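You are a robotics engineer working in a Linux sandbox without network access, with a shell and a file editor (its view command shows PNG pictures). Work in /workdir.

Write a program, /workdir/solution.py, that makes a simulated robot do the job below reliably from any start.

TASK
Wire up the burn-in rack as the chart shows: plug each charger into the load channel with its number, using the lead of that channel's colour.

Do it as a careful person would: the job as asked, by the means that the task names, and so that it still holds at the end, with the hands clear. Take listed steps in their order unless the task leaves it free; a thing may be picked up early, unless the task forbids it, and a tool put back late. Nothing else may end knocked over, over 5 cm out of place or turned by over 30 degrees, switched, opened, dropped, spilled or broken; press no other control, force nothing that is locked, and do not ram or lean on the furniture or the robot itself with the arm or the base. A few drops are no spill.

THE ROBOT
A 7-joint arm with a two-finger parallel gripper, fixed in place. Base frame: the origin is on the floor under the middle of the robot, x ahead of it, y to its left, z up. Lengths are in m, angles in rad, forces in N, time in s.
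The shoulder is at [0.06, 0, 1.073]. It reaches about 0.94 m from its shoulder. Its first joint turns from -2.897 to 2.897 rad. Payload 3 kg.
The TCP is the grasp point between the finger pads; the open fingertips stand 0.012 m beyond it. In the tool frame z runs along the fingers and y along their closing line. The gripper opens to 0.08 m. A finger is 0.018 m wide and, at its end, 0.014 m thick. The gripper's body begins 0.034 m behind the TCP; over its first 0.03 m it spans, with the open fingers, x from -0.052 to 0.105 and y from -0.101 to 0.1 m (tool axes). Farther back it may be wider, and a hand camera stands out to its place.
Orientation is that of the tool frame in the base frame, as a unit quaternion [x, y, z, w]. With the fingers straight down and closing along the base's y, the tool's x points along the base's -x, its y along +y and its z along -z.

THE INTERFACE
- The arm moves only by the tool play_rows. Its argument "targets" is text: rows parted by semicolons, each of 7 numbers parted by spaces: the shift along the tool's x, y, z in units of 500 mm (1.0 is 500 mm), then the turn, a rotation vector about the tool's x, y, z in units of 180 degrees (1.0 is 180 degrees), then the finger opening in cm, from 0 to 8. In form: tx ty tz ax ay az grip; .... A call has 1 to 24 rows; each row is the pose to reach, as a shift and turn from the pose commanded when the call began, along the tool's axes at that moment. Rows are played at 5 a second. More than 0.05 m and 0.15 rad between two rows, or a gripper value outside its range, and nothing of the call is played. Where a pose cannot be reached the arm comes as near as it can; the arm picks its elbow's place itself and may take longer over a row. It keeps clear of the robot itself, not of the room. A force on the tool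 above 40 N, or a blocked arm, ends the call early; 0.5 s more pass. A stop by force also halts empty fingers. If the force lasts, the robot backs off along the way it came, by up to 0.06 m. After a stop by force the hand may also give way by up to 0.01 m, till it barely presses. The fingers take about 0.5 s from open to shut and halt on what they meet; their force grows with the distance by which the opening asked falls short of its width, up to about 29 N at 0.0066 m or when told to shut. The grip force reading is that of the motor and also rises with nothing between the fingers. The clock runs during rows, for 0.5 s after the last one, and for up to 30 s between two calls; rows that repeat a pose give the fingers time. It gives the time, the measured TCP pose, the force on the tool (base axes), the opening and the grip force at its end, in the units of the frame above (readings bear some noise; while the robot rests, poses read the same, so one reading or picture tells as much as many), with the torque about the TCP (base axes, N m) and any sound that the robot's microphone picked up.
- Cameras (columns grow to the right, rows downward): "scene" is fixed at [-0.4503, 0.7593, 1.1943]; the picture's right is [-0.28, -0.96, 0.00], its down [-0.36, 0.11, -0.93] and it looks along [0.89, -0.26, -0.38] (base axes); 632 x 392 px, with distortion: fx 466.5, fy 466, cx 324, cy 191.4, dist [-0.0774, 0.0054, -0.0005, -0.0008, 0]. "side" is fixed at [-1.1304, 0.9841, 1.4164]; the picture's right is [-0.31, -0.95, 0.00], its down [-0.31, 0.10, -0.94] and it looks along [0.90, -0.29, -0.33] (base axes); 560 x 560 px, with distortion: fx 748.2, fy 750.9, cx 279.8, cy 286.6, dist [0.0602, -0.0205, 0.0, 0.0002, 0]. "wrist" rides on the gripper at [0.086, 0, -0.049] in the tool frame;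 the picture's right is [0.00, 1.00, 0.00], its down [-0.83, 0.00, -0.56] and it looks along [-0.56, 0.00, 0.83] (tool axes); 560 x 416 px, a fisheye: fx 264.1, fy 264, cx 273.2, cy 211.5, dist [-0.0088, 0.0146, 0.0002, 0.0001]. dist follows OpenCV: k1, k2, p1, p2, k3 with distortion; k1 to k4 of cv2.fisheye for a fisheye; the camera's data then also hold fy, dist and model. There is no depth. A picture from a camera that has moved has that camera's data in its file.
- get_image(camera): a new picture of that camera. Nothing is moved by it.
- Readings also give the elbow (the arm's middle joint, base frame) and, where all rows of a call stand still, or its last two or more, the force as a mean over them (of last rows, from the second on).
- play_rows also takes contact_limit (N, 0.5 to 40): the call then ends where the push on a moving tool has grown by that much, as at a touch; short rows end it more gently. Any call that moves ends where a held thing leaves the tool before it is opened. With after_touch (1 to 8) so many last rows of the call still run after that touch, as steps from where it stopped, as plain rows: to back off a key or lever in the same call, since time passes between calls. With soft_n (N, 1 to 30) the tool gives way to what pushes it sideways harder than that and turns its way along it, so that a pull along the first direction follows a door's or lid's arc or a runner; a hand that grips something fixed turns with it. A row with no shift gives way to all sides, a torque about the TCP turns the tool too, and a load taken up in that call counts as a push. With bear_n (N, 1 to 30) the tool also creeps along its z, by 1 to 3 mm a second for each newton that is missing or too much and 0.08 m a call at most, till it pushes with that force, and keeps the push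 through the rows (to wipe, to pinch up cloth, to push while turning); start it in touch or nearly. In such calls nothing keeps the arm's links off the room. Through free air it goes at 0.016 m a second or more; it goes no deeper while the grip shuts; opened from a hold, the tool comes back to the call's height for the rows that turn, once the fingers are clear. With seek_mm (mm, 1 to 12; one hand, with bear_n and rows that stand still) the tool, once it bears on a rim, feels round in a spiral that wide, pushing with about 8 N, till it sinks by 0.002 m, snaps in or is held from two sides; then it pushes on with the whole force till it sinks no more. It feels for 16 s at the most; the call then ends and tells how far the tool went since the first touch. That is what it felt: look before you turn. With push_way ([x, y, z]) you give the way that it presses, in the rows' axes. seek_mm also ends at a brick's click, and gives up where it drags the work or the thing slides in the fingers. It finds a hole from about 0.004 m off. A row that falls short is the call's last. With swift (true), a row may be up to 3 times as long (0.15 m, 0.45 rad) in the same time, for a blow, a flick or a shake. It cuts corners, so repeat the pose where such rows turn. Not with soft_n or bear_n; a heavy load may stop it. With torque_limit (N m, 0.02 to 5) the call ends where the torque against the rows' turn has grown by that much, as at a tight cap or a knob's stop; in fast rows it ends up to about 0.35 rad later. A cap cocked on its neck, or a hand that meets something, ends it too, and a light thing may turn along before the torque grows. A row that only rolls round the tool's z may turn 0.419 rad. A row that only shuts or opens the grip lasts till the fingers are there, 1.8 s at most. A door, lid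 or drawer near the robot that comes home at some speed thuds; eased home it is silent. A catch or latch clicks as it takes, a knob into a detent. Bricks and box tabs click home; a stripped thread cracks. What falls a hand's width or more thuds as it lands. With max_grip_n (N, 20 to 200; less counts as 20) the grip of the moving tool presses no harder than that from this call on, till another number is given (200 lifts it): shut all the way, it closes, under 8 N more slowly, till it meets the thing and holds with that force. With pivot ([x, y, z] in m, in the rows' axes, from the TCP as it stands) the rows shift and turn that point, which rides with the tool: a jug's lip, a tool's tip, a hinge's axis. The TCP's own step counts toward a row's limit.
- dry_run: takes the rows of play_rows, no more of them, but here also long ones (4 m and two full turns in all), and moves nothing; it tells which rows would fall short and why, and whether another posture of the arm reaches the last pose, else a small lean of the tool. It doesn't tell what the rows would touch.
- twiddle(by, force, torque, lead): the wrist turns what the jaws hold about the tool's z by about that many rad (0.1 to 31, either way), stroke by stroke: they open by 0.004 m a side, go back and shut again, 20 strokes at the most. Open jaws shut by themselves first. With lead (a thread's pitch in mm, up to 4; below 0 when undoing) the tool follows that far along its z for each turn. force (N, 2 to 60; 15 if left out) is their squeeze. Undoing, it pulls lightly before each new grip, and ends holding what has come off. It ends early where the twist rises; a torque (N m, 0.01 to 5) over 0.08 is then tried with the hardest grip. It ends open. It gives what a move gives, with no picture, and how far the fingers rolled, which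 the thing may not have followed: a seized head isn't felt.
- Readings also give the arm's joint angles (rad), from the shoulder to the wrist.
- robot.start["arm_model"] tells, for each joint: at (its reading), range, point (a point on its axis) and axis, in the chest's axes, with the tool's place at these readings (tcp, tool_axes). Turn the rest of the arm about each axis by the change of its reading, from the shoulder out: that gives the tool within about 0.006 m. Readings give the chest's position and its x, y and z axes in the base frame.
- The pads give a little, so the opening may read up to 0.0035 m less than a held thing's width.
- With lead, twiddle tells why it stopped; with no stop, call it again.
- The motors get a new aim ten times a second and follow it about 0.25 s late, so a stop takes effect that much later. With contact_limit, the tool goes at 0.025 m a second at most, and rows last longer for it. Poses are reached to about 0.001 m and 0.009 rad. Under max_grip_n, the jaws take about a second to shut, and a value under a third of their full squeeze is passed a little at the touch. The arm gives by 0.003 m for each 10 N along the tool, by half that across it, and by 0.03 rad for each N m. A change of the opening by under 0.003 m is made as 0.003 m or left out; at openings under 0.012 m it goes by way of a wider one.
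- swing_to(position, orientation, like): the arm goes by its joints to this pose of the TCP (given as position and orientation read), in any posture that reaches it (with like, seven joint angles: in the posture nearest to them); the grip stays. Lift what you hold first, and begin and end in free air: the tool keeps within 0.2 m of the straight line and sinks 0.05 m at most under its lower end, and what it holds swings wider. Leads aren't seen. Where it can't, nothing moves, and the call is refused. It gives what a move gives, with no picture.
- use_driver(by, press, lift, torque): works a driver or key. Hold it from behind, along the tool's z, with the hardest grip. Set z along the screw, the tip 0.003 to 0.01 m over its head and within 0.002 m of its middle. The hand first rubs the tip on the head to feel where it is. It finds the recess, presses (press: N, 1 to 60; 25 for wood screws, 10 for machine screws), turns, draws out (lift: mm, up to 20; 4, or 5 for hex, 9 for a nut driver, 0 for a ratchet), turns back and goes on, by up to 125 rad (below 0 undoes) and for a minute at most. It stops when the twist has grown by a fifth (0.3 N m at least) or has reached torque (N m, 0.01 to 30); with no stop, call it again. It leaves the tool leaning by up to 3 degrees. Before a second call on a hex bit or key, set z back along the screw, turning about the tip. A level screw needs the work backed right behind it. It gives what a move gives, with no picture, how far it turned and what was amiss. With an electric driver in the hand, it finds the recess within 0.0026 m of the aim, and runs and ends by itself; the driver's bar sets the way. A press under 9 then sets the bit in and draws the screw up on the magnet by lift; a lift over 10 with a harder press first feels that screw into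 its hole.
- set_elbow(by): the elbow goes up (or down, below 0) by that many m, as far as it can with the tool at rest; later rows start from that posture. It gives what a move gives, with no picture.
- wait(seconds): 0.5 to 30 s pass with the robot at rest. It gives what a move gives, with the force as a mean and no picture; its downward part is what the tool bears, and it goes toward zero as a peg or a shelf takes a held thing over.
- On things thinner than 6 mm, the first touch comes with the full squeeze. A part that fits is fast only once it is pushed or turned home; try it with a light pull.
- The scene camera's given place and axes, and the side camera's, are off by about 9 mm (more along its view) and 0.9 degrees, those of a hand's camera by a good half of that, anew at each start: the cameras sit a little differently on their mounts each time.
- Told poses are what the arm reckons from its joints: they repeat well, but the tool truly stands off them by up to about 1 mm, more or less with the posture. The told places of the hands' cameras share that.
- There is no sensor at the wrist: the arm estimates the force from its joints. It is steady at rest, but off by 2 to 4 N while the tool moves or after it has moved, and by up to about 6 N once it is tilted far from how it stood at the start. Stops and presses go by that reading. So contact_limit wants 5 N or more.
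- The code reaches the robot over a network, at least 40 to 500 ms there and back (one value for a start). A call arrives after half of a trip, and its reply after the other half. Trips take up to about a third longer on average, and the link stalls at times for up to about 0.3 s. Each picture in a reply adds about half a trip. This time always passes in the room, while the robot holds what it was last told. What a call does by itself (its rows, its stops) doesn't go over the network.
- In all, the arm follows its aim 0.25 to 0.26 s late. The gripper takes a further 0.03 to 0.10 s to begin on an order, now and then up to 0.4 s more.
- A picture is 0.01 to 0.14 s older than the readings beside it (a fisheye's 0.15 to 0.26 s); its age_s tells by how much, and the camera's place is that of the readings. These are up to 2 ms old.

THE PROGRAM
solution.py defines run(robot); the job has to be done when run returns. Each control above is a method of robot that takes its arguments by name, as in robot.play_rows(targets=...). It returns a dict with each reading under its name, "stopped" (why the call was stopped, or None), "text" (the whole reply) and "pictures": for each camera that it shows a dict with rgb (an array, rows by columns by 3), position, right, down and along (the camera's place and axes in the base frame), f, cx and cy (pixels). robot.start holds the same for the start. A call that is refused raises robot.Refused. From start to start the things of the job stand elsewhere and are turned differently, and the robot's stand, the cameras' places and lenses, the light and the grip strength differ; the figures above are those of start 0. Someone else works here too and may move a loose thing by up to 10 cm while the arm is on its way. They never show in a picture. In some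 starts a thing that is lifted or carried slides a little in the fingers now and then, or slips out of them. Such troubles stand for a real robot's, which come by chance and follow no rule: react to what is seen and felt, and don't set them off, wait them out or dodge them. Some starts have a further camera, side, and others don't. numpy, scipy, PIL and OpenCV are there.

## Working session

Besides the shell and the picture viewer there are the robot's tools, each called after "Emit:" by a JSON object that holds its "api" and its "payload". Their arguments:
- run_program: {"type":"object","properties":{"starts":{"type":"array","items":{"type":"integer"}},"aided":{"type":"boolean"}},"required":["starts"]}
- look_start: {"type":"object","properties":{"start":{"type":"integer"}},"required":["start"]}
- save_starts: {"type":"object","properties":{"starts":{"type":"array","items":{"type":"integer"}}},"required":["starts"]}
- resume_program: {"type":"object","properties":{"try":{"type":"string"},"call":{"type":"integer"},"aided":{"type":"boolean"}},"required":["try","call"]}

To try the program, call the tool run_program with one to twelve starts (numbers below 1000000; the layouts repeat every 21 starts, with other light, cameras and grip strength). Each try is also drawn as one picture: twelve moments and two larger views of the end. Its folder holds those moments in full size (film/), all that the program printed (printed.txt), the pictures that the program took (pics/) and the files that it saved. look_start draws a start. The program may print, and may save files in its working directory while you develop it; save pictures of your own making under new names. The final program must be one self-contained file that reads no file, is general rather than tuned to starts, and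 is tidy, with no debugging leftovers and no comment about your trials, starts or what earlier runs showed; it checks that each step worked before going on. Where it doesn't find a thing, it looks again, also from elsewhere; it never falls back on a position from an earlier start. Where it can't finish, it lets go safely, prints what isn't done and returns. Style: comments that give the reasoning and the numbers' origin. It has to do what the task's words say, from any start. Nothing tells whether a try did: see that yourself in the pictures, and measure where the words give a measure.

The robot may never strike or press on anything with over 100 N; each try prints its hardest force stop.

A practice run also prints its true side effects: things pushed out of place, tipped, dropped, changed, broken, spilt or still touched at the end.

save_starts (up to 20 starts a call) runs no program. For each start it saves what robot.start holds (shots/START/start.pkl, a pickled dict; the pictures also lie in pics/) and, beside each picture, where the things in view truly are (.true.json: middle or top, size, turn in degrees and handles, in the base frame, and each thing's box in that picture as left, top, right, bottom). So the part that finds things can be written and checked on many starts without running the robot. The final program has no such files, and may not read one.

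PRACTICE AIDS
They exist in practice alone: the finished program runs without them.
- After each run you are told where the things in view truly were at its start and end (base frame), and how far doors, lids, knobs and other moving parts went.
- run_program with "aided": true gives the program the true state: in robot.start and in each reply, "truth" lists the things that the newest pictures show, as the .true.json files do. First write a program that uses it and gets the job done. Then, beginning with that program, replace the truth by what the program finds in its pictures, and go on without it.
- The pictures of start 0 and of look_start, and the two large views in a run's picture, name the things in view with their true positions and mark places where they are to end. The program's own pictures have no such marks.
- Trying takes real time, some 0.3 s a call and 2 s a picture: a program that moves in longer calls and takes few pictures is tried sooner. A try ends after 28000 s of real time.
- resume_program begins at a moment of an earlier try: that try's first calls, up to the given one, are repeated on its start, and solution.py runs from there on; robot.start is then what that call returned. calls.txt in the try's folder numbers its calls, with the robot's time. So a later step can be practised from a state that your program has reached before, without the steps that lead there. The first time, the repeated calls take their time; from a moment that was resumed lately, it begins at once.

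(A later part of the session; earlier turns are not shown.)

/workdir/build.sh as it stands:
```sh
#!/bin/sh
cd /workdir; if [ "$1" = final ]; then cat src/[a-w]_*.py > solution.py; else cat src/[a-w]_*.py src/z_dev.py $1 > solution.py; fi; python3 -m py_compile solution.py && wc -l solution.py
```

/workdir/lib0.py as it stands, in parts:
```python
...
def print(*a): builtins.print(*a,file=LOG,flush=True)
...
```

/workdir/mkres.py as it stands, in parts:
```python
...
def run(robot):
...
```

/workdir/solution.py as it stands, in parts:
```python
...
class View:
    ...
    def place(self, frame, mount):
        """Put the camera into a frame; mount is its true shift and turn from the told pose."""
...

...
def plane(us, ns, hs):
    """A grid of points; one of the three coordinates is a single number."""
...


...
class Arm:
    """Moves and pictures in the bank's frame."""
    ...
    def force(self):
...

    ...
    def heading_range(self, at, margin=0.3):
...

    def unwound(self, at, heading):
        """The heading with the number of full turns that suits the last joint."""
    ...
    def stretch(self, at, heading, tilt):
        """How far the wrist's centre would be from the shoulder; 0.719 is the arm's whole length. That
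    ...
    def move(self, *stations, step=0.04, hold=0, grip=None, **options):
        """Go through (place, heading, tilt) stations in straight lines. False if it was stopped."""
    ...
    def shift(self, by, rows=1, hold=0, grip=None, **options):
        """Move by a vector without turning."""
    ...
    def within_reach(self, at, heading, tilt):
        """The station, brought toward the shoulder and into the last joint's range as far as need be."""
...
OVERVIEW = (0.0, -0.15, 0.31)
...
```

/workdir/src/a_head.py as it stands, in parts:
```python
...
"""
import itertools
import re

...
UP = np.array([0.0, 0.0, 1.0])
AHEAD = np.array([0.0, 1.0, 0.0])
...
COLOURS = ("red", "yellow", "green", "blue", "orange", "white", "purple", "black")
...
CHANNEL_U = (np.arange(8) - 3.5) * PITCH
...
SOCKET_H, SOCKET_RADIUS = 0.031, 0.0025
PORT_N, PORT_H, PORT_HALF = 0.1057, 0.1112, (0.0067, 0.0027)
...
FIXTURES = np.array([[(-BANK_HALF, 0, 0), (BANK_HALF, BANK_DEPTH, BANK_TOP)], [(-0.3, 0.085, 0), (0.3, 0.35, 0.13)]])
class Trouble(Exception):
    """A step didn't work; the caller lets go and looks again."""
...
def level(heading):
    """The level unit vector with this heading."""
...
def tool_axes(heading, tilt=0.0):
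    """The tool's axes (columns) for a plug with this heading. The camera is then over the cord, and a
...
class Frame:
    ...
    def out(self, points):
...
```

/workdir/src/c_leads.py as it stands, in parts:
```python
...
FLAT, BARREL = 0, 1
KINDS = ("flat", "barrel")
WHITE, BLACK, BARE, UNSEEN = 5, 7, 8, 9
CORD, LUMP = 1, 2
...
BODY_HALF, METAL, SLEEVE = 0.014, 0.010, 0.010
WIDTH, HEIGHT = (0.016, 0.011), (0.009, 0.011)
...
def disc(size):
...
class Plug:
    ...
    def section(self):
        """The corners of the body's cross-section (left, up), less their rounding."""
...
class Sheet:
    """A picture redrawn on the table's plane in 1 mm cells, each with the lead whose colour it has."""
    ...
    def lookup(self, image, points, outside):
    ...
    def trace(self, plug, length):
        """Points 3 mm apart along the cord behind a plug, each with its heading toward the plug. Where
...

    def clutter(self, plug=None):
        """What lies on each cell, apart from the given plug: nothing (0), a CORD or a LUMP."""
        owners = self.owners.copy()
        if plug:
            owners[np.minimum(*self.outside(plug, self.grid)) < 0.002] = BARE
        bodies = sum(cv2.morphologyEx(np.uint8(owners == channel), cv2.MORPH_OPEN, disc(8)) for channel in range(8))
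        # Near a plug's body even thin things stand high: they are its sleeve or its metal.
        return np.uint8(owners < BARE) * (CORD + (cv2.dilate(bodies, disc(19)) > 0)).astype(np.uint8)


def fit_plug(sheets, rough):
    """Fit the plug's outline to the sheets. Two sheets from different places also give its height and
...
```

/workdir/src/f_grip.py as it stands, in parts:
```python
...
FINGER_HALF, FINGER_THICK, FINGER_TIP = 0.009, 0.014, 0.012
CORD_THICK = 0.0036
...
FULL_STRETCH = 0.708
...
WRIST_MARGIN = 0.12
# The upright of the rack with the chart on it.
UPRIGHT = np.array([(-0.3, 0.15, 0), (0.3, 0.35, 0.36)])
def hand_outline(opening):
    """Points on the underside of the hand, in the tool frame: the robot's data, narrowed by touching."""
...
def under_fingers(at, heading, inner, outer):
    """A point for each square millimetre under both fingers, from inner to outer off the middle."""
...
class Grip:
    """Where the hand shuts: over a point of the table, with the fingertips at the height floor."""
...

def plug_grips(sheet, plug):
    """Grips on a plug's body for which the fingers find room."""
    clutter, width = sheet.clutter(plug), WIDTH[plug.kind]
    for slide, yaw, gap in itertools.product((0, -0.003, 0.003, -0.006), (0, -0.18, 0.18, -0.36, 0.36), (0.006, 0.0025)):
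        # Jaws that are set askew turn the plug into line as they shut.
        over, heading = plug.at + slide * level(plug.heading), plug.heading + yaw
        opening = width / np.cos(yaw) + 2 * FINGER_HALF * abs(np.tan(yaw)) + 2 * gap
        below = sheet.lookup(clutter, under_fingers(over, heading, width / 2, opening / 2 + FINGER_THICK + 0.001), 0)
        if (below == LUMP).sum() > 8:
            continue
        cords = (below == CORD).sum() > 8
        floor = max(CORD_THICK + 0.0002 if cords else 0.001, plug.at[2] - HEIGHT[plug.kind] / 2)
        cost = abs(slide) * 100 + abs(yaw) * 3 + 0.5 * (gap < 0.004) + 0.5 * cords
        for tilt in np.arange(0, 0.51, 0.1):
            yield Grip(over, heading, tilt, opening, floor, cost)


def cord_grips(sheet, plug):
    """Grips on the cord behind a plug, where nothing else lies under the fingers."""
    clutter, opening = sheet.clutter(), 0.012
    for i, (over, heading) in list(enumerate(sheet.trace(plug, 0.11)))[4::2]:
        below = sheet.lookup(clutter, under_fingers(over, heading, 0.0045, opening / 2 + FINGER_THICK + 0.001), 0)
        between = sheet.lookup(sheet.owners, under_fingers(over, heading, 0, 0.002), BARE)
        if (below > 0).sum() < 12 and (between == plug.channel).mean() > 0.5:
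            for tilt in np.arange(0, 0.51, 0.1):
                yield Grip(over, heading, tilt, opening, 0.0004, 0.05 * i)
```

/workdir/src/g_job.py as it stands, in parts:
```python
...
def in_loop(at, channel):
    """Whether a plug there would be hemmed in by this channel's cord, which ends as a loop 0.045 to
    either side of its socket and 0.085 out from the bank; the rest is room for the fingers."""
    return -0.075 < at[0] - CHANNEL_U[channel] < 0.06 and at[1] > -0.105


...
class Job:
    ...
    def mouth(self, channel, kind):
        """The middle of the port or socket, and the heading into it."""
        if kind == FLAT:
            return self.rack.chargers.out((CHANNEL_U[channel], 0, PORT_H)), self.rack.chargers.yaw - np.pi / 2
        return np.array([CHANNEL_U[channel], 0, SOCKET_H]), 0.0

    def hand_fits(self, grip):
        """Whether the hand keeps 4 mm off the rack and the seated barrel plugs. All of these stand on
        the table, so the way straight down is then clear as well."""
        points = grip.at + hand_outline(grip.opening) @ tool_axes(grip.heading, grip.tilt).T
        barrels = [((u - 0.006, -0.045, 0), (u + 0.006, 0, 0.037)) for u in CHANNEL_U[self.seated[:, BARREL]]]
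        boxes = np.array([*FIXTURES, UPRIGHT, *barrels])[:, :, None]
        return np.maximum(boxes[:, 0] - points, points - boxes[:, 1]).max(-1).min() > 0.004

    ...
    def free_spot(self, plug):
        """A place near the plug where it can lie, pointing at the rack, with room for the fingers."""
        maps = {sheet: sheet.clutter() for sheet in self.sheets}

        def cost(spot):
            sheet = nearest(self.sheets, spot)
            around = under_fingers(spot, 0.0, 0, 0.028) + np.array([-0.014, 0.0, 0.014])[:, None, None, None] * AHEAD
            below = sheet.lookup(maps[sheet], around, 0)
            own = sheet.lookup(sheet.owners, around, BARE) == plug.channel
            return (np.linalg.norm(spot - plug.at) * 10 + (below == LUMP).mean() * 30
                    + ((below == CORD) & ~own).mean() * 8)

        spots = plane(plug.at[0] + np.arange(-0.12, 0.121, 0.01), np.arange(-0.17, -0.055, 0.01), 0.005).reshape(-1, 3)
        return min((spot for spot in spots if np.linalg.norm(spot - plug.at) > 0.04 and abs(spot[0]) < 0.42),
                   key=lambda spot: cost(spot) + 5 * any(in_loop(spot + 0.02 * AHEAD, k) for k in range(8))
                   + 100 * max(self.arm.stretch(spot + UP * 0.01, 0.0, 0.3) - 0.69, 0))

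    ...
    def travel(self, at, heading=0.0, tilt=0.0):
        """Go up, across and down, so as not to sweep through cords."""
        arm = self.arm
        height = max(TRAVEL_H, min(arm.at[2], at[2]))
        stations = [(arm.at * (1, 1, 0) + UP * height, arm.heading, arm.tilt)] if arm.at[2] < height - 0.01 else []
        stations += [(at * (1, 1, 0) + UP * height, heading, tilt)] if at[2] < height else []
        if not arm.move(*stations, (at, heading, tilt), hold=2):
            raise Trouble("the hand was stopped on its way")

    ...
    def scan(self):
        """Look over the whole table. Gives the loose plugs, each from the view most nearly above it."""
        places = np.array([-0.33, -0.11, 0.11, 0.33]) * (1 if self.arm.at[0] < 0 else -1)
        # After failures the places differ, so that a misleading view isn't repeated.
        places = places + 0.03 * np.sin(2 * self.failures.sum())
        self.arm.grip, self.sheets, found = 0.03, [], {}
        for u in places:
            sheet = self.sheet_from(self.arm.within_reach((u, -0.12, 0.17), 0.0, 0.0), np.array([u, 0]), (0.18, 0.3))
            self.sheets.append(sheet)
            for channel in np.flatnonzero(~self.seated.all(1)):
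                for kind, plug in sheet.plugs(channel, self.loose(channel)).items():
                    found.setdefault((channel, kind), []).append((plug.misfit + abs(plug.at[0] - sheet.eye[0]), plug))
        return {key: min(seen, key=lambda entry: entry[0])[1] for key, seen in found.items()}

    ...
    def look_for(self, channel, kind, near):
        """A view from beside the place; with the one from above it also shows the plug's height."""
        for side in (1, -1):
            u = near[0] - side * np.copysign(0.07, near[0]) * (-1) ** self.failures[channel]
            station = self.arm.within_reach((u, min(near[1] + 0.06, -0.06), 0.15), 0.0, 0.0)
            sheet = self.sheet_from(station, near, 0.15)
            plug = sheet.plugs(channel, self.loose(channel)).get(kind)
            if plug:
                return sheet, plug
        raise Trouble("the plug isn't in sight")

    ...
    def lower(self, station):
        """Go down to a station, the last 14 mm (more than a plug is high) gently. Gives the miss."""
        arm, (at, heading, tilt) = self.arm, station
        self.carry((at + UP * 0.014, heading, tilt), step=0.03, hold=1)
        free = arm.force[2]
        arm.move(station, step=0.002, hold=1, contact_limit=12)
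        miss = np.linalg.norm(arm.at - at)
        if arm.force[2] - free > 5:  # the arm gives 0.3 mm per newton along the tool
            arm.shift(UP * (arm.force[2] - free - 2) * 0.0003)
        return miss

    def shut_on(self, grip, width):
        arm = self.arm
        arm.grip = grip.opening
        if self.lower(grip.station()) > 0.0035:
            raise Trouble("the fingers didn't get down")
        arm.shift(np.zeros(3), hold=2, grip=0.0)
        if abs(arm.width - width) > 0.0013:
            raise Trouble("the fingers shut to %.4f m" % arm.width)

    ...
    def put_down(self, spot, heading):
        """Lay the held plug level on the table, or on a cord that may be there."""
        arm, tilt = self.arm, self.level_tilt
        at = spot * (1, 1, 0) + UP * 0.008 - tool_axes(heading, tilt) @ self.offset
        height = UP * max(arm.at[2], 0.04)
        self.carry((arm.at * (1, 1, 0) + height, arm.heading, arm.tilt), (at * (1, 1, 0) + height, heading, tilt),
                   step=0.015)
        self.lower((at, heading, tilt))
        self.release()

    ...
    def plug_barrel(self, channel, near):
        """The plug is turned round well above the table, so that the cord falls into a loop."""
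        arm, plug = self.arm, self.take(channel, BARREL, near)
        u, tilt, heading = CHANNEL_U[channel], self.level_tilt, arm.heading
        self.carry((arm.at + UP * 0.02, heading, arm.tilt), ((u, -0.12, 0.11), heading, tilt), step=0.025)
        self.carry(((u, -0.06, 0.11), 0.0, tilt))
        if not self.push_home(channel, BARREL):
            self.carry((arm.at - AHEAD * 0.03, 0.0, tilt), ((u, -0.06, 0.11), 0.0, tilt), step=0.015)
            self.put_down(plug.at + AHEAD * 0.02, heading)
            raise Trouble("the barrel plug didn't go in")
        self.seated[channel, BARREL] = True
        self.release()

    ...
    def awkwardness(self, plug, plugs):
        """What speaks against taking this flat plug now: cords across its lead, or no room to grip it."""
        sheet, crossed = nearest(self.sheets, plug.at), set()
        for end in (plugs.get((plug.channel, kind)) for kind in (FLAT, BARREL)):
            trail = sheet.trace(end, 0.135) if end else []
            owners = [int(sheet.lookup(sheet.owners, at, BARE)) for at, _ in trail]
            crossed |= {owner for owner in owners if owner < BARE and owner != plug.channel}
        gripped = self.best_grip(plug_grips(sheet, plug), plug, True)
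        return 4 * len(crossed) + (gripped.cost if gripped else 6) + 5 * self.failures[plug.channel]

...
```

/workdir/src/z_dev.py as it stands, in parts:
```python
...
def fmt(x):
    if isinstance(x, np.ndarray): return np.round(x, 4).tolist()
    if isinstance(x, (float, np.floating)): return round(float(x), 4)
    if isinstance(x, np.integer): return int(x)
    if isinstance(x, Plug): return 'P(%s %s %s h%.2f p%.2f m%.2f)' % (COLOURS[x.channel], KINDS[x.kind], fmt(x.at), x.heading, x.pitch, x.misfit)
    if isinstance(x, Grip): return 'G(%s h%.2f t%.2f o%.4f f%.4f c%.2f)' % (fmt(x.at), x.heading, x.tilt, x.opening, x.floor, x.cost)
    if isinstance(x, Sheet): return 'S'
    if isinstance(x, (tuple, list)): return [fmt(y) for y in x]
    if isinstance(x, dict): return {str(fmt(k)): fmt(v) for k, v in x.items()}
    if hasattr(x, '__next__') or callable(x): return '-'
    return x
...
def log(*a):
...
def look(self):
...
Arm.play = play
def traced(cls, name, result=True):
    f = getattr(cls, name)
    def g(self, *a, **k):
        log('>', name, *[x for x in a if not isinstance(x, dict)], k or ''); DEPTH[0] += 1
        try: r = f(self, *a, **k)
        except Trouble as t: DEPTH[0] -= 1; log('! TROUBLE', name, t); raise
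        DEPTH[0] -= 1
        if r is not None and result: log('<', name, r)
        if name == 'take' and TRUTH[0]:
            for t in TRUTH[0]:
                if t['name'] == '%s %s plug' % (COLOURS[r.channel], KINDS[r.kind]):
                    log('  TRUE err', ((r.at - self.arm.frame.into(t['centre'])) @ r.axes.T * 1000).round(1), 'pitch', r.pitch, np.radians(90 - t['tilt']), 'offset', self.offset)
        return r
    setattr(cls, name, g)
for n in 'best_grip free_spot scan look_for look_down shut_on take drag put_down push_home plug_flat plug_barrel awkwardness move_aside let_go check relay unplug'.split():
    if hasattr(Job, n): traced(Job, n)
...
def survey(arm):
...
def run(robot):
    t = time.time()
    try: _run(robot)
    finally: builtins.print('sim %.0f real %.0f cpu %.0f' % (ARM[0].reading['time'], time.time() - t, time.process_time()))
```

```bash
cd /workdir; cat > src/g_push.py <<'E'
# ---------------------------------------------------------------- pushing a plug home

# A plug's middle is this far before the face when its tip is 4 mm off, and when it is home.
POISED, HOME = 0.028, 0.016


class Push:
    """Ways to get the held plug into the port before it. Made while the plug is still clear of it."""

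    # A plug takes about 14 N; the robot's estimate is off by up to 6 N, and the fingers hold over 30 N.
    FORCE = 24
    # What the push grows by per metre of commanded travel across the tool, measured on a seated plug.
    STIFFNESS = 2900.0

    def __init__(self, arm, mouth, heading):
        self.arm, self.mouth, self.heading, self.way = arm, mouth, heading, level(heading)
        self.free, self.heard, self.start = arm.force @ self.way, len(arm.sounds), arm.at

    @property
    def home(self):
        return self.arm.sounds[self.heard:][-1:] == ["snap"]

    @property
    def bearing(self):
        return {"bear_n": self.FORCE, "push_way": list(self.way @ self.arm.axes)}

    def ease(self):
        self.arm.shift(-self.way * max(self.free - self.arm.force @ self.way - 4, 0) / self.STIFFNESS, hold=1)

    def straight(self, distance):
        """The rows go 7 mm beyond home, for the arm gives way by that much."""
        self.arm.shift(self.way * (distance + 0.007), rows=22, hold=2, contact_limit=self.FORCE)

    def seek(self, radius):
        """Feel round for the hole. True if the metal is then at least half-way in."""
        arm = self.arm
        self.ease()
        arm.shift(-self.way * 0.002, hold=1)
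        arm.shift(np.zeros(3), hold=5, seek_mm=radius, **self.bearing)
        deep = (arm.at - self.start) @ self.way > POISED - HOME - METAL / 2
        return self.home or (deep and "held from two sides" in arm.reading["text"])

    def rock(self):
        """A plug that sits askew in the fingers sticks short of home: tip it up and down under the
        push, about the mouth. The hand never leans toward the rack."""
        arm, at, tilt = self.arm, self.arm.at, self.arm.tilt
        for pitch in (0.06, 0.12, 0.2, -0.06, -0.12, 0.0):
            if not self.home and tilt + pitch > -0.04:
                turn = Rotation.from_rotvec(np.cross(self.way, UP) * pitch)
                arm.move((self.mouth + turn.apply(at - self.mouth), self.heading, tilt + pitch), hold=4, **self.bearing)


E
git mv 2>/dev/null; mv src/g_job.py src/h_job.py; python3 - <<'E'
s=open('src/c_leads.py').read()
s=s.replace('''    def clutter(self, plug=None):''','''    def cord_points(self, channel):
        """Points all along the middle of a lead, each with both headings of the lead there."""
        own = cv2.GaussianBlur(np.float32(self.owners == channel), (0, 0), 1.5)
        slope_n, slope_u = np.gradient(own)
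        sine, cosine = (cv2.blur(image, (15, 15)) for image in (2 * slope_u * slope_n, slope_u ** 2 - slope_n ** 2))
        cells = np.argwhere((own > 0.6) & (own > cv2.dilate(own, disc(5)) - 0.05))[::8]
        return [(np.r_[self.grid[row, col], 0], np.arctan2(sine[row, col], cosine[row, col]) / 2 + turn)
                for row, col in cells for turn in (0, np.pi)]

    def clutter(self, plug=None):''')
open('src/c_leads.py','w').write(s)

s=open('src/f_grip.py').read()
old=s[s.index("def plug_grips"):]
new='''def plug_grips(sheet, plug):
    """Grips on a plug's body for which the fingers find room. 3 mm behind the middle is best: the
    fingers then stay off the face even if the plug slides back in them."""
    clutter, width = sheet.clutter(plug), np.ptp(plug.section[:, 0]) + 0.0008
    for slide, yaw, gap in itertools.product((-0.003, 0, -0.006, 0.003), (0, -0.18, 0.18, -0.36, 0.36), (0.006, 0.0025)):
        # Jaws that are set askew turn the plug into line as they shut.
        over, heading = plug.at + slide * level(plug.heading), plug.heading + yaw
        opening = width / np.cos(yaw) + 2 * FINGER_HALF * abs(np.tan(yaw)) + 2 * gap
        below = sheet.lookup(clutter, under_fingers(over, heading, width / 2, opening / 2 + FINGER_THICK + 0.001), 0)
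        if (below == LUMP).sum() > 8:
            continue
        cords = (below == CORD).sum() > 8
        floor = max(CORD_THICK + 0.0002 if cords else 0.001, plug.at[2] - HEIGHT[plug.kind] / 2)
        cost = abs(slide + 0.003) * 100 + abs(yaw) * 3 + 0.5 * (gap < 0.004) + 0.5 * cords
        for tilt in TILTS:
            yield Grip(over, heading, tilt, opening, floor, cost)


def cord_grips(sheet, channel, points, near):
    """Grips at these points of a cord, where nothing else lies under the fingers; the nearer the better."""
    clutter, opening = sheet.clutter(), 0.012
    for over, heading in points:
        below = sheet.lookup(clutter, under_fingers(over, heading, 0.0045, opening / 2 + FINGER_THICK + 0.001), 0)
        between = sheet.lookup(sheet.owners, under_fingers(over, heading, 0, 0.002), BARE)
        if (below > 0).sum() < 12 and (between == channel).mean() > 0.5:
            for tilt in TILTS:
                yield Grip(over, heading, tilt, opening, 0.0004, 17 * np.linalg.norm((over - near)[:2]))


'''
s=s.replace(old,new).replace('''# The upright of''','''# Beyond 0.5 the hand camera would come down on the table.
TILTS = np.arange(0, 0.51, 0.1)
# The upright of''')
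open('src/f_grip.py','w').write(s)
E
cat > src/h_job.py <<'E'
# ---------------------------------------------------------------- the job

# At TRAVEL_H the fingertips pass over the wired cords; at HANG_H a whole lead hangs clear of the table.
TRAVEL_H, HOVER_H, HANG_H = 0.14, 0.085, 0.36
# What the opening may read on a flat plug, a barrel plug (flat-on to edge-on) and a cord; the pads give 0.9 mm.
HELD_WIDTH, CORD_WIDTH = ((0.0145, 0.0160), (0.0090, 0.0155)), (0.0014, 0.0040)
# Eight leads take 8 to 12 steps; the rest is for second tries.
MOST_STEPS = 40


def in_loop(at, channel):
    """Whether a plug there would be hemmed in by this channel's cord, which ends as a loop 0.045 to
    either side of its socket and 0.085 out from the bank; the rest is room for the fingers."""
    return -0.075 < at[0] - CHANNEL_U[channel] < 0.06 and at[1] > -0.105


def nearest(sheets, at):
    return min(sheets, key=lambda sheet: abs(sheet.eye[0] - at[0]))


class Job:
    def __init__(self, arm, rack):
        self.arm, self.rack = arm, rack
        self.seated = np.zeros((8, 2), bool)
        self.setbacks = np.zeros(8, int)
        self.reasons = {}
        self.sheets = []
        # The held plug: its middle in the tool frame, and the hand's tilt that makes it level.
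        self.offset, self.level_tilt = np.zeros(3), 0.0

    # -------- places

    def mouth(self, channel, kind):
        """The middle of the port or socket, and the heading into it."""
        if kind == FLAT:
            return self.rack.chargers.out((CHANNEL_U[channel], 0, PORT_H)), self.rack.chargers.yaw - np.pi / 2
        return np.array([CHANNEL_U[channel], 0, SOCKET_H]), 0.0

    def reaches_port(self, channel, kind, tilt):
        mouth, heading = self.mouth(channel, kind)
        return self.arm.stretch(mouth - level(heading) * HOME + UP * 0.01, heading, tilt) < FULL_STRETCH

    def hand_fits(self, grip):
        """Whether the hand keeps 4 mm off the rack and the seated barrel plugs. All of these stand on
        the table, so the way straight down is then clear as well."""
        points = grip.at + hand_outline(grip.opening) @ tool_axes(grip.heading, grip.tilt).T
        barrels = [((u - 0.006, -0.045, 0), (u + 0.006, 0, 0.037)) for u in CHANNEL_U[self.seated[:, BARREL]]]
        boxes = np.array([*FIXTURES, UPRIGHT, *barrels])[:, :, None]
        return np.maximum(boxes[:, 0] - points, points - boxes[:, 1]).max(-1).min() > 0.004

    def best_grip(self, grips, to_insert=None):
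        """The cheapest grip that the arm can take, and can also bring to the port of the plug to_insert."""
        arm, options = self.arm, []
        for grip in grips:
            tilt = grip.tilt - (to_insert.pitch if to_insert else 0)
            if to_insert and not self.reaches_port(to_insert.channel, to_insert.kind, tilt):
                continue
            grip.heading = arm.unwound(grip.at, grip.heading)
            low, high = arm.heading_range(grip.at, WRIST_MARGIN)
            if low < grip.heading < high and arm.stretch(*grip.station()) < FULL_STRETCH:
                # A little tilt keeps the palm off the rack; much of it leaves less of the pads on a plug.
                grip.cost += 2 * abs(tilt - 0.1)
                options.append(grip)
        return next((grip for grip in sorted(options, key=lambda grip: grip.cost) if self.hand_fits(grip)), None)

    def crowding(self, channel, patches):
        """How crowded these patches of the table were at the last scan; the lead's own cord doesn't count."""
        maps = {sheet: sheet.clutter() for sheet in self.sheets}
        costs = []
        for patch in patches:
            sheet = nearest(self.sheets, patch.reshape(-1, 3).mean(0))
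            below, own = sheet.lookup(maps[sheet], patch, 0), sheet.lookup(sheet.owners, patch, BARE) == channel
            costs.append(30 * (below == LUMP).mean() + 8 * ((below == CORD) & ~own).mean())
        return np.array(costs)

    def free_spot(self, plug):
        """A place near the plug where it can lie, pointing at the rack, with room for the fingers."""
        spots = plane(plug.at[0] + np.arange(-0.12, 0.121, 0.01), np.arange(-0.17, -0.055, 0.01), 0.005).reshape(-1, 3)
        spots = spots[(np.linalg.norm(spots - plug.at, axis=1) > 0.04) & (abs(spots[:, 0]) < 0.42)]
        room = plane(np.arange(-0.028, 0.028, 0.001), np.arange(-0.024, 0.024, 0.001), 0)
        costs = [10 * np.linalg.norm(spot - plug.at) + 5 * any(in_loop(spot + 0.02 * AHEAD, k) for k in range(8))
                 + 100 * max(self.arm.stretch(spot + UP * 0.01, 0.0, 0.3) - 0.69, 0) for spot in spots]
        return spots[(costs + self.crowding(plug.channel, (spot + room for spot in spots))).argmin()]

    def free_lane(self, channel):
        """The middle of the clearest lane for a lead, between the wired loops and the table's edge."""
        middles = plane(np.arange(-0.18, 0.181, 0.02), (-0.13, -0.16), 0).reshape(-1, 3)
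        room = plane(np.arange(-0.05, 0.05, 0.002), np.arange(-0.03, 0.03, 0.002), 0)
        costs = sum(self.crowding(channel, (middle + (u, 0, 0) + room for middle in middles)) for u in (-0.12, 0, 0.12))
        return middles[(costs + abs(middles[:, 0])).argmin()]

    # -------- looking

    def travel(self, at, heading=0.0, tilt=0.0):
        """Go up, across and down, so as not to sweep through cords."""
        arm = self.arm
        height = max(TRAVEL_H, min(arm.at[2], at[2]))
        stations = [(arm.at * (1, 1, 0) + UP * height, arm.heading, arm.tilt)] if arm.at[2] < height - 0.01 else []
        stations += [(at * (1, 1, 0) + UP * height, heading, tilt)] if at[2] < height else []
        if not arm.move(*stations, (at, heading, tilt), hold=2):
            raise Trouble("the hand was stopped on its way")

    def sheet_from(self, station, middle, reach):
        self.travel(*station)
        return Sheet(self.arm.look(), middle, reach)

    def loose(self, channel):
        return tuple(kind for kind in (FLAT, BARREL) if not self.seated[channel, kind])

    def scan(self):
        """Look over the whole table. Gives the loose plugs, each from the view most nearly above it."""
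        places = np.array([-0.33, -0.11, 0.11, 0.33]) * (1 if self.arm.at[0] < 0 else -1)
        # After a setback the places differ, so that a misleading view isn't repeated.
        places = places + 0.03 * np.sin(2 * self.setbacks.sum())
        self.arm.grip, self.sheets, found = 0.03, [], {}
        for u in places:
            sheet = self.sheet_from(self.arm.within_reach((u, -0.12, 0.17), 0.0, 0.0), np.array([u, 0]), (0.18, 0.3))
            self.sheets.append(sheet)
            for channel in np.flatnonzero(~self.seated.all(1)):
                for kind, plug in sheet.plugs(channel, self.loose(channel)).items():
                    found.setdefault((channel, kind), []).append((plug.misfit + abs(plug.at[0] - sheet.eye[0]), plug))
        return {key: min(seen, key=lambda entry: entry[0])[1] for key, seen in found.items()}

    def look_for(self, channel, kind, near):
        """A view from beside the place; with the one from above it also shows the plug's height."""
        for side in (1, -1):
            u = near[0] - side * np.copysign(0.07, near[0]) * (-1) ** self.setbacks[channel]
            station = self.arm.within_reach((u, min(near[1] + 0.06, -0.06), 0.15), 0.0, 0.0)
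            sheet = self.sheet_from(station, near, 0.15)
            plug = sheet.plugs(channel, self.loose(channel)).get(kind)
            if plug:
                return sheet, plug
        raise Trouble("its %s plug isn't in sight" % KINDS[kind])

    def look_down(self, grip):
        self.arm.grip = 0.03
        return self.sheet_from(grip.station(HOVER_H - grip.at[2]), grip.at, 0.13)

    def inspect(self):
        """Look along the rack, two channels at a time, and see to each plug that doesn't show in its place."""
        self.arm.grip = 0.08
        for pair in np.arange(8).reshape(4, 2):
            self.travel(*self.arm.within_reach((CHANNEL_U[pair].mean(), -0.01, 0.17), 0.0, 0.2))
            self.arm.look()
        self.arm.sounds.clear()

    # -------- handling

    def carry(self, *stations, **options):
        if not self.arm.move(*stations, **options) or self.arm.width < CORD_WIDTH[0]:
            raise Trouble("the hand was stopped, or lost what it held")

    def lower(self, station):
        """Go down to a station, the last 14 mm (more than a plug is high) gently. Gives the miss."""
        arm, (at, heading, tilt) = self.arm, station
        self.carry((at + UP * 0.014, heading, tilt), step=0.03, hold=1)
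        free = arm.force[2]
        arm.move(station, step=0.002, hold=1, contact_limit=12)
        miss = np.linalg.norm(arm.at - at)
        if arm.force[2] - free > 5:  # the arm gives 0.3 mm per newton along the tool
            arm.shift(UP * (arm.force[2] - free - 2) * 0.0003)
        return miss

    def shut(self, widths):
        self.arm.shift(np.zeros(3), hold=2, grip=0.0)
        if not widths[0] < self.arm.width < widths[1]:
            raise Trouble("the fingers shut to %.4f m" % self.arm.width)

    def shut_on(self, grip, widths):
        self.arm.grip = grip.opening
        if self.lower(grip.station()) > 0.0035:
            raise Trouble("the fingers didn't get down")
        self.shut(widths)

    def note_hold(self, at, pitch=0.0):
        self.offset, self.level_tilt = (at - self.arm.at) @ self.arm.axes * (1, 0, 1), self.arm.tilt - pitch

    def open(self):
        self.arm.shift(np.zeros(3), hold=2, grip=min(self.arm.width + 0.011, 0.03))

    def release(self):
        self.open()
        self.arm.shift(UP * 0.06, rows=3)

    def take(self, channel, kind, near, to_insert=True):
        """Grip a loose plug. A flat one that can't be gripped as it lies is drawn to a better place first."""
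        for _ in range(4):
            beside, plug = self.look_for(channel, kind, near)
            grip = self.best_grip(plug_grips(beside, plug), to_insert and plug)
            if grip:
                above = self.look_down(grip)
                now = above.plugs(channel, self.loose(channel)).get(kind)
                if not now or np.linalg.norm(now.at - plug.at) > 0.008:
                    near = (now or plug).at
                    continue
                plug = fit_plug([beside, above], now)
                grip = self.best_grip(plug_grips(above, plug), to_insert and plug)
            if grip:
                self.shut_on(grip, HELD_WIDTH[kind])
                self.note_hold(plug.at, plug.pitch)
                return plug
            if kind == BARREL:
                break
            near = self.drag(beside, plug)
        raise Trouble("its %s plug can't be gripped" % KINDS[kind])

    def pinch(self, sheet, channel, points_on, near):
        """Pinch a cord at the best of the points that points_on finds on a sheet. Gives the grip."""
        grip = self.best_grip(cord_grips(sheet, channel, points_on(sheet), near))
        if grip:
            sheet = self.look_down(grip)
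            grip = self.best_grip(cord_grips(sheet, channel, points_on(sheet), grip.at))
        if not grip:
            raise Trouble("there is no room to grip its cord")
        self.shut_on(grip, CORD_WIDTH)
        self.note_hold(self.arm.at * (1, 1, 0) + UP * CORD_THICK)
        return grip

    def drag(self, sheet, plug):
        """Draw a plug to a free spot by the cord behind it. Gives that spot."""
        grip = self.pinch(sheet, plug.channel, lambda seen: seen.trace(plug, 0.11)[4::2], plug.at)
        spot = self.free_spot(plug)
        goal = spot - AHEAD * np.linalg.norm((plug.at - grip.at)[:2])
        goal[1], goal[2] = max(goal[1], -0.21), grip.at[2]
        self.carry(grip.station(0.015), (goal + UP * 0.015, 0.0, grip.tilt), step=0.012)
        self.lower((goal + UP * CORD_THICK, 0.0, grip.tilt))
        self.release()
        return spot

    def put_down(self, spot, heading):
        """Lay the held plug level on the table, or on a cord that may be there."""
        arm, tilt = self.arm, self.level_tilt
        at = spot * (1, 1, 0) + UP * 0.008 - tool_axes(heading, tilt) @ self.offset
        height = UP * max(arm.at[2], 0.04)
        self.carry((arm.at * (1, 1, 0) + height, arm.heading, arm.tilt), (at * (1, 1, 0) + height, heading, tilt),
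                   step=0.015)
        self.lower((at, heading, tilt))
        self.release()

    def hang(self, over, heading):
        """Lift the held lead till it hangs free, and bring it over a point of the table."""
        arm, tilt = self.arm, self.level_tilt
        self.carry((arm.at + UP * 0.03, arm.heading, arm.tilt),
                   arm.within_reach((arm.at[0], -0.13, HANG_H), 0.0, tilt), step=0.025)
        self.carry(arm.within_reach((over[0], over[1], HANG_H), heading, tilt), step=0.025, hold=3)

    def lay_out(self, channel, by_flat):
        """Lay the held lead along a free lane, its flat plug to the left: the wrist can always turn so."""
        middle, heading = self.free_lane(channel), np.pi / 2 if by_flat else -np.pi / 2
        self.hang(middle - 0.08 * level(heading), heading)
        at, heading, tilt = self.arm.within_reach(middle + 0.12 * level(heading) + UP * 0.04, heading, self.level_tilt)
        self.carry((at, heading, tilt), step=0.015)
        self.put_down(at, heading)

    # -------- plugging

    def seat_grip(self, channel, kind):
        """The grip on a plug that sits in its port: 5 mm behind its middle, in case it isn't quite home."""
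        mouth, heading = self.mouth(channel, kind)
        tilt = next((tilt for tilt in TILTS[1:] if self.reaches_port(channel, kind, tilt)), TILTS[-1])
        return Grip(mouth - level(heading) * (HOME + 0.005), heading, tilt, WIDTH[kind] + 0.014, mouth[2] - 0.004, 0)

    def push_home(self, channel, kind):
        """Bring the held plug before its port and push it in. True if it snapped home, and is let go."""
        arm, (mouth, heading) = self.arm, self.mouth(channel, kind)
        way, tilt = level(heading), self.level_tilt
        poised = (mouth - way * POISED - tool_axes(heading, tilt) @ self.offset, heading, tilt)
        self.carry((poised[0] - way * 0.012, heading, tilt), poised, step=0.02, hold=2)
        self.carry(poised, hold=2)
        push = Push(arm, mouth, heading)
        push.straight(POISED - HOME)
        if not push.home and (push.seek(4) or push.seek(8)):
            push.rock()
            if not push.home:  # it has slid back so far that the fingers meet the face: grip it anew
                push.ease()
                self.open()
                self.carry(self.seat_grip(channel, kind).station(), hold=2)
                self.shut(HELD_WIDTH[kind])
                self.note_hold(mouth - way * HOME)
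                push.straight(METAL / 2)
                push.rock()
        push.ease()
        self.seated[channel, kind] = push.home
        if push.home:
            self.release()
        else:
            self.draw_out()
        return self.seated[channel, kind]

    def draw_out(self):
        """Draw the held plug straight back from its port, and up over the neighbours' cords."""
        arm = self.arm
        self.carry((arm.at - level(arm.heading) * 0.025, arm.heading, arm.tilt), step=0.003)
        self.carry((arm.at - AHEAD * 0.02 + UP * 0.03, 0.0, arm.tilt), step=0.015)

    def unplug(self, channel, kind):
        grip, (mouth, heading) = self.seat_grip(channel, kind), self.mouth(channel, kind)
        self.arm.grip = grip.opening
        self.travel(*grip.station(0.045))
        self.seated[channel, kind] = False
        self.shut_on(grip, HELD_WIDTH[kind])
        self.note_hold(mouth - level(heading) * HOME)
        self.draw_out()

    def plug_flat(self, channel):
        """The lead, held by its flat plug, is set down along its channel: the barrel plug lands near the
        table's edge, pointing away from the bank, with the cord over the bank behind it."""
        (u, face, _), tilt = self.mouth(channel, FLAT)[0], self.level_tilt
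        # After a setback the barrel plug is landed to one side or the other.
        landing = np.array([CHANNEL_U[channel] + 0.06 * np.sin(2 * self.setbacks[channel]), -0.14, 0])
        self.hang(landing, 0.0)
        self.carry((landing + (0, 0.02, 0.26), 0.0, tilt), ((u, face - 0.065, 0.13), 0.0, tilt), step=0.02)
        if not self.push_home(channel, FLAT):
            self.lay_out(channel, by_flat=True)
            raise Trouble("its flat plug didn't go in")
        self.plug_barrel(channel, landing - AHEAD * 0.04)

    def plug_barrel(self, channel, near):
        """The plug is turned round well above the table, so that the cord falls into a loop."""
        arm, plug = self.arm, self.take(channel, BARREL, near)
        u, tilt, heading = CHANNEL_U[channel], self.level_tilt, arm.heading
        self.carry((arm.at + UP * 0.02, heading, arm.tilt), ((u, -0.12, 0.11), heading, tilt), step=0.025)
        self.carry(((u, -0.06, 0.11), 0.0, tilt))
        if not self.push_home(channel, BARREL):
            self.carry(((u, -0.06, 0.11), 0.0, tilt), step=0.015)
            self.put_down(plug.at + AHEAD * 0.02, heading)
            raise Trouble("its barrel plug didn't go in")

    # -------- the steps, and their order

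    def wire(self, channel, near):
        self.take(channel, FLAT, near)
        self.plug_flat(channel)

    def move_aside(self, channel, near):
        self.put_down(self.free_spot(self.take(channel, FLAT, near, to_insert=False)), 0.0)

    def rehang(self, channel):
        """For a barrel plug that can't be had where it lies: start the lead again from its flat plug."""
        self.setbacks[channel] += 1
        self.unplug(channel, FLAT)
        self.plug_flat(channel)

    def lay_anew(self, channel, barrel):
        """For a flat plug that can't be had where it lies: lift the lead by another part and lay it out."""
        self.setbacks[channel] += 1
        if self.seated[channel, BARREL]:
            self.unplug(channel, BARREL)
        elif barrel and self.best_grip(plug_grips(nearest(self.sheets, barrel.at), barrel)):
            self.take(channel, BARREL, barrel.at, to_insert=False)
        else:
            sheet = max(self.sheets, key=lambda seen: len(seen.cord_points(channel)))
            self.pinch(sheet, channel, lambda seen: seen.cord_points(channel), sheet.eye + AHEAD * 0.06)
        self.lay_out(channel, by_flat=False)

    def awkwardness(self, plug, plugs):
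        """What speaks against taking this flat plug now: cords across its lead, or no room to grip it."""
        sheet, crossed = nearest(self.sheets, plug.at), set()
        for end in (plugs.get((plug.channel, kind)) for kind in (FLAT, BARREL)):
            trail = sheet.trace(end, 0.135) if end else []
            owners = [int(sheet.lookup(sheet.owners, at, BARE)) for at, _ in trail]
            crossed |= {owner for owner in owners if owner < BARE and owner != plug.channel}
        grip = self.best_grip(plug_grips(sheet, plug), plug)
        return 4 * len(crossed) + (grip.cost if grip else 6)

    def next_step(self):
        """The next step, its channel and what else it needs. A lead that is begun or was dropped lies
        across the others' way and comes first, unless it keeps failing; each third try starts it anew."""
        plugs = self.scan()
        left = np.flatnonzero(~self.seated.all(1))
        left = left[self.setbacks[left] // 4 == min(self.setbacks[left] // 4)]
        flats = {}
        for channel in left:
            anew, flat, barrel = self.setbacks[channel] % 3 == 2, *(plugs.get((channel, k)) for k in (FLAT, BARREL))
            if self.seated[channel, FLAT]:
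                return (self.plug_barrel, channel, barrel.at) if barrel and not anew else (self.rehang, channel)
            if flat and not anew and not self.seated[channel, BARREL]:
                flats[channel] = flat
            elif self.setbacks[channel]:
                return self.lay_anew, channel, barrel
        if not flats:
            return self.lay_anew, left[0], plugs.get((left[0], BARREL))
        costs = {channel: self.awkwardness(plug, plugs) for channel, plug in flats.items()}
        in_way = {k: [other for other in flats if other != k and in_loop(flats[other].at, k)] for k in flats}
        channel = min(flats, key=lambda k: costs[k] + sum(5 + costs[other] for other in in_way[k]))
        if in_way[channel]:
            channel = min(in_way[channel], key=costs.get)
            return self.move_aside, channel, flats[channel].at
        return self.wire, channel, flats[channel].at

    def let_go(self):
        """Open the hand after a step has failed; what it holds in the air is set down first."""
        arm = self.arm
        if arm.grip == 0 and arm.width > CORD_WIDTH[0] and arm.at[2] > 0.06:
            with contextlib.suppress(Trouble, arm.robot.Refused):
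                self.put_down(np.array([np.clip(arm.at[0], -0.3, 0.3), -0.12, 0]), arm.heading)
        self.release()

    def work(self):
        for _ in range(MOST_STEPS):
            channel = None
            try:
                if self.seated.all() or "pop" in self.arm.sounds:
                    self.inspect()
                if self.seated.all():
                    break
                step, channel, *details = self.next_step()
                step(channel, *details)
            except (Trouble, self.arm.robot.Refused) as trouble:
                if channel is not None:
                    self.setbacks[channel] += 1
                    self.reasons[channel] = trouble
                self.let_go()
        self.arm.move((self.arm.at + UP * 0.05, self.arm.heading, self.arm.tilt), (OVERVIEW, 0.0, 0.0))


def run(robot):
    arm = Arm(robot)
    try:
        job = Job(arm, survey(arm))
    except (Trouble, robot.Refused) as trouble:
        print("Nothing is wired: %s." % trouble)
        return
    job.work()
    for channel in np.flatnonzero(~job.seated.all(1)):
        print("Channel %d (%s) isn't wired: %s." % (channel + 1, COLOURS[channel],
                                                  job.reasons.get(channel, "no tries were left")))


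E
python3 - <<'E'
s=open('/workdir/src/a_head.py').read().replace("import itertools\n","import contextlib\nimport itertools\n")
open('/workdir/src/a_head.py','w').write(s)
s=open('/workdir/src/z_dev.py').read()
s=s.replace("'best_grip free_spot scan look_for look_down shut_on take drag put_down push_home plug_flat plug_barrel awkwardness move_aside let_go check relay unplug'","'free_spot free_lane scan look_for shut_on take pinch drag put_down push_home plug_flat plug_barrel move_aside let_go inspect rehang lay_anew lay_out unplug wire'")
s=s.replace("p%.2f m%.2f)' % (COLOURS[x.channel], KINDS[x.kind], fmt(x.at), x.heading, x.pitch, x.misfit)","p%.2f r%.2f m%.2f)' % (COLOURS[x.channel], KINDS[x.kind], fmt(x.at), x.heading, x.pitch, x.roll, x.misfit)")
s=s.replace("""    finally: builtins.print('sim %.0f real %.0f cpu %.0f' % (ARM[0].reading['time'], time.time() - t, time.process_time()))""","""    finally: builtins.print('sim %.0f real %.0f cpu %.0f' % (ARM[0].reading['time'], time.time() - t, time.process_time()), *EVENTS)""")
s=s.replace("def traced(cls","EVENTS = []\ndef traced(cls")
s=s.replace("""        except Trouble as t: DEPTH[0] -= 1; log('! TROUBLE', name, t); raise""","""        except Trouble as t:
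            DEPTH[0] -= 1
            if not hasattr(t, 'told'): t.told = 1; log('! TROUBLE', name, t); EVENTS.append('[#%d %s: %s]' % (CALLS[0], name, t))
            raise
        if name in 'drag move_aside rehang lay_anew'.split(): EVENTS.append(name)""")
open('/workdir/src/z_dev.py','w').write(s)
E
./build.sh; python3 -m pyflakes solution.py 2>/dev/null | head
cat > /tmp/b.py <<'E'
job.offset = np.array([0.0, 0, 0.0065]); job.level_tilt = arm.tilt
job.push_home(5, BARREL)
job.inspect()
E
python3 mkres.py runs/016_start0 /tmp/b.py
```

```text
1386 solution.py
1398 solution.py
```

Emit:
{"api": "resume_program", "payload": {"try": "016_start0", "call": 95}}

```text
start 0: the program ran to its end; ended at 276 s after 27 calls; force stops 0; side effects: none; picture: runs/021_start0/film.png
truly, at the start (base frame, m): red lead middle [0.182, 0.518, 0.742]; red flat plug middle [0.25, 0.582, 0.745], turned -59.0 degrees; red barrel plug middle [0.271, 0.548, 0.745], turned -59.0 degrees; yellow lead middle [0.147, 0.742, 0.742]; yellow flat plug middle [0.154, 0.835, 0.745], turned -17.0 degrees; yellow barrel plug middle [0.192, 0.824, 0.745], turned -17.0 degrees; green lead middle [0.352, 0.425, 0.742]; green flat plug middle [0.401, 0.505, 0.745], turned -44.0 degrees; green barrel plug middle [0.43, 0.477, 0.745], turned -44.0 degrees; blue lead middle [0.124, 0.698, 0.744]; blue flat plug middle [0.214, 0.735, 0.745], turned -77.0 degrees; blue barrel plug middle [0.207, 0.71, 0.745], turned -62.0 degrees; orange lead middle [0.516, 0.226, 0.742]; orange flat plug middle [0.511, 0.32, 0.745], turned -10.0 degrees; orange barrel plug middle [0.551, 0.313, 0.745], turned -10.0 degrees; white lead middle [0.297, 0.492, 0.742]
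truly, at the end (base frame, m): red lead middle [0.182, 0.518, 0.742]; red flat plug middle [0.25, 0.582, 0.745], turned -59.0 degrees; red barrel plug middle [0.271, 0.548, 0.745], turned -59.0 degrees; yellow lead middle [0.147, 0.742, 0.742]; yellow flat plug middle [0.154, 0.835, 0.745], turned -17.0 degrees; yellow barrel plug middle [0.192, 0.824, 0.745], turned -17.0 degrees; green lead middle [0.352, 0.425, 0.742]; green flat plug middle [0.401, 0.505, 0.745], turned -44.0 degrees; green barrel plug middle [0.43, 0.477, 0.745], turned -44.0 degrees; blue lead middle [0.124, 0.698, 0.744]; blue flat plug middle [0.214, 0.735, 0.745], turned -77.0 degrees; blue barrel plug middle [0.207, 0.71, 0.745], turned -62.0 degrees; orange lead middle [0.516, 0.226, 0.742]; orange flat plug middle [0.511, 0.32, 0.745], turned -10.0 degrees; orange barrel plug middle [0.551, 0.313, 0.745], turned -10.0 degrees; white lead middle [0.48, 0.478, 0.783]
```

```bash
cd /workdir; cut -c1-200 $(ls -d runs/* | tail -1)/log.txt
```

```text
 > push_home 5 1 
   #1 t214 4 at [93.9, -27.9, 37.7] miss 1.1 h-0.00 t0.07 q7 0.18 F [-1.4, -1.2, -0.3] w 0.0104 
   #2 t216 3 at [93.0, -28.4, 37.6] miss 0.1 h-0.00 t0.08 q7 0.19 F [-1.2, -0.5, -0.4] w 0.0104 
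   #3 t221 24 at [93.9, -14.1, 39.0] miss 5.0 h-0.01 t0.07 q7 0.19 F [1.5, -15.2, 6.2] w 0.0104 {'contact_limit': 24}
   #4 t223 2 at [93.9, -14.2, 38.9] miss 3.6 h-0.01 t0.08 q7 0.19 F [0.8, -3.4, 2.4] w 0.0104 
   #5 t224 2 at [93.8, -15.2, 38.7] miss 1.0 h-0.00 t0.08 q7 0.19 F [1.1, -0.6, 2.3] w 0.0104 
   #6 t239 6 at [94.4, -12.4, 39.7] miss 3.1 h0.03 t0.02 q7 0.14 F [-0.6, -9.2, -0.6] w 0.0104 {'seek_mm': 4, 'bear_n': 24} the tool went since the first touch: [0.0025, 0.0017, 0.0007] stopped in row
   #7 t241 5 at [94.2, -11.9, 39.0] miss 0.9 h0.01 t0.06 q7 0.17 F [-0.4, -25.1, 7.8] w 0.0104 {'bear_n': 24}
   #8 t243 5 at [93.9, -12.3, 37.6] miss 1.3 h0.00 t0.14 q7 0.20 F [-0.5, -25.1, 7.8] w 0.0104 {'bear_n': 24}
   #9 t245 5 at [94.0, -12.9, 36.8] miss 1.1 h0.00 t0.22 q7 0.23 F [-1.7, -24.8, 6.5] w 0.0104 {'bear_n': 24}
   #10 t247 7 at [94.2, -11.8, 39.6] miss 0.8 h0.00 t-0.02 q7 0.16 F [-2.4, -23.1, 4.3] w 0.0104 {'bear_n': 24}
   #11 t249 5 at [94.2, -12.2, 39.2] miss 0.6 h-0.00 t0.02 q7 0.17 F [-3.1, -23.4, 2.7] w 0.0104 {'bear_n': 24}
   #12 t250 2 at [94.2, -12.4, 39.1] miss 6.2 h-0.01 t0.02 q7 0.18 F [-3.0, -4.5, -2.9] w 0.0104 
   #13 t252 3 at [94.2, -13.1, 39.2] miss 0.6 h-0.01 t0.03 q7 0.18 F [-0.6, -1.7, -0.6] w 0.0212 
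   #14 t254 3 at [94.6, -20.1, 41.8] miss 3.3 h-0.00 t0.10 q7 0.19 F [-1.7, 0.0, -0.2] w 0.0212 
   #15 t255 3 at [94.4, -20.2, 41.7] miss 0.2 h-0.00 t0.10 q7 0.19 F [-1.9, 0.1, -0.3] w 0.0101 
   #16 t260 24 at [94.2, -17.6, 41.9] miss 9.5 h-0.00 t0.09 q7 0.19 F [-2.5, -1.2, 0.0] w 0.0101 {'contact_limit': 24} heard: snap stopped in row 19: the force on the tool changed by as much as was as
   #17 t261 2 at [94.2, -17.6, 41.7] miss 0.2 h0.00 t0.10 q7 0.19 F [-2.5, -2.2, -0.3] w 0.0101 
   #18 t263 3 at [94.1, -17.0, 42.3] miss 0.9 h0.00 t0.10 q7 0.19 F [-2.0, -0.0, -0.4] w 0.0212 
   #19 t264 3 at [94.1, -17.7, 102.4] miss 0.7 h0.00 t0.10 q7 0.17 F [-1.9, 1.3, -0.1] w 0.0212 
 < push_home True
 > inspect 
   #20 t267 11 at [-185.4, -8.6, 171.1] miss 1.9 h-0.00 t0.20 q7 0.66 F [-0.9, -0.2, -0.2] w 0.0799 
   look w000 [-0.1857, -0.0082, 0.1714] t 267.3
   #22 t270 6 at [-61.5, -10.9, 170.9] miss 1.4 h-0.00 t0.20 q7 0.49 F [-1.6, 0.4, -0.2] w 0.0799 
   look w001 [-0.062, -0.0107, 0.171] t 269.9
   #24 t273 6 at [62.5, -10.1, 170.0] miss 0.6 h-0.00 t0.20 q7 0.24 F [-1.2, -0.2, -0.8] w 0.0799 
   look w002 [0.0619, -0.0099, 0.1702] t 272.6
   #26 t275 6 at [186.9, -10.0, 169.5] miss 1.0 h-0.00 t0.20 q7 -0.02 F [-1.2, -1.1, -0.5] w 0.0799 
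   look w003 [0.1864, -0.0099, 0.1698] t 275.2
```

```bash
cd /workdir; python3 - <<'E'
s=open('src/h_job.py').read()
s=s.replace("""                self.carry(self.seat_grip(channel, kind).station(), hold=2)
""","""                self.settle(self.seat_grip(channel, kind).station())
""")
s=s.replace("""        self.carry((poised[0] - way * 0.012, heading, tilt), poised, step=0.02, hold=2)
        self.carry(poised, hold=2)
""","""        self.settle((poised[0] - way * 0.012, heading, tilt), poised)
""")
s=s.replace("""    def lower(self, station):""","""    def settle(self, *stations):
        \"\"\"The last station is played twice, which brings the error from 1 mm to 0.3 mm.\"\"\"
        self.carry(*stations, step=0.02, hold=2)
        self.carry(stations[-1], hold=2)

    def lower(self, station):""")
open('src/h_job.py','w').write(s)
E
./build.sh
```

```text
1390 solution.py
```

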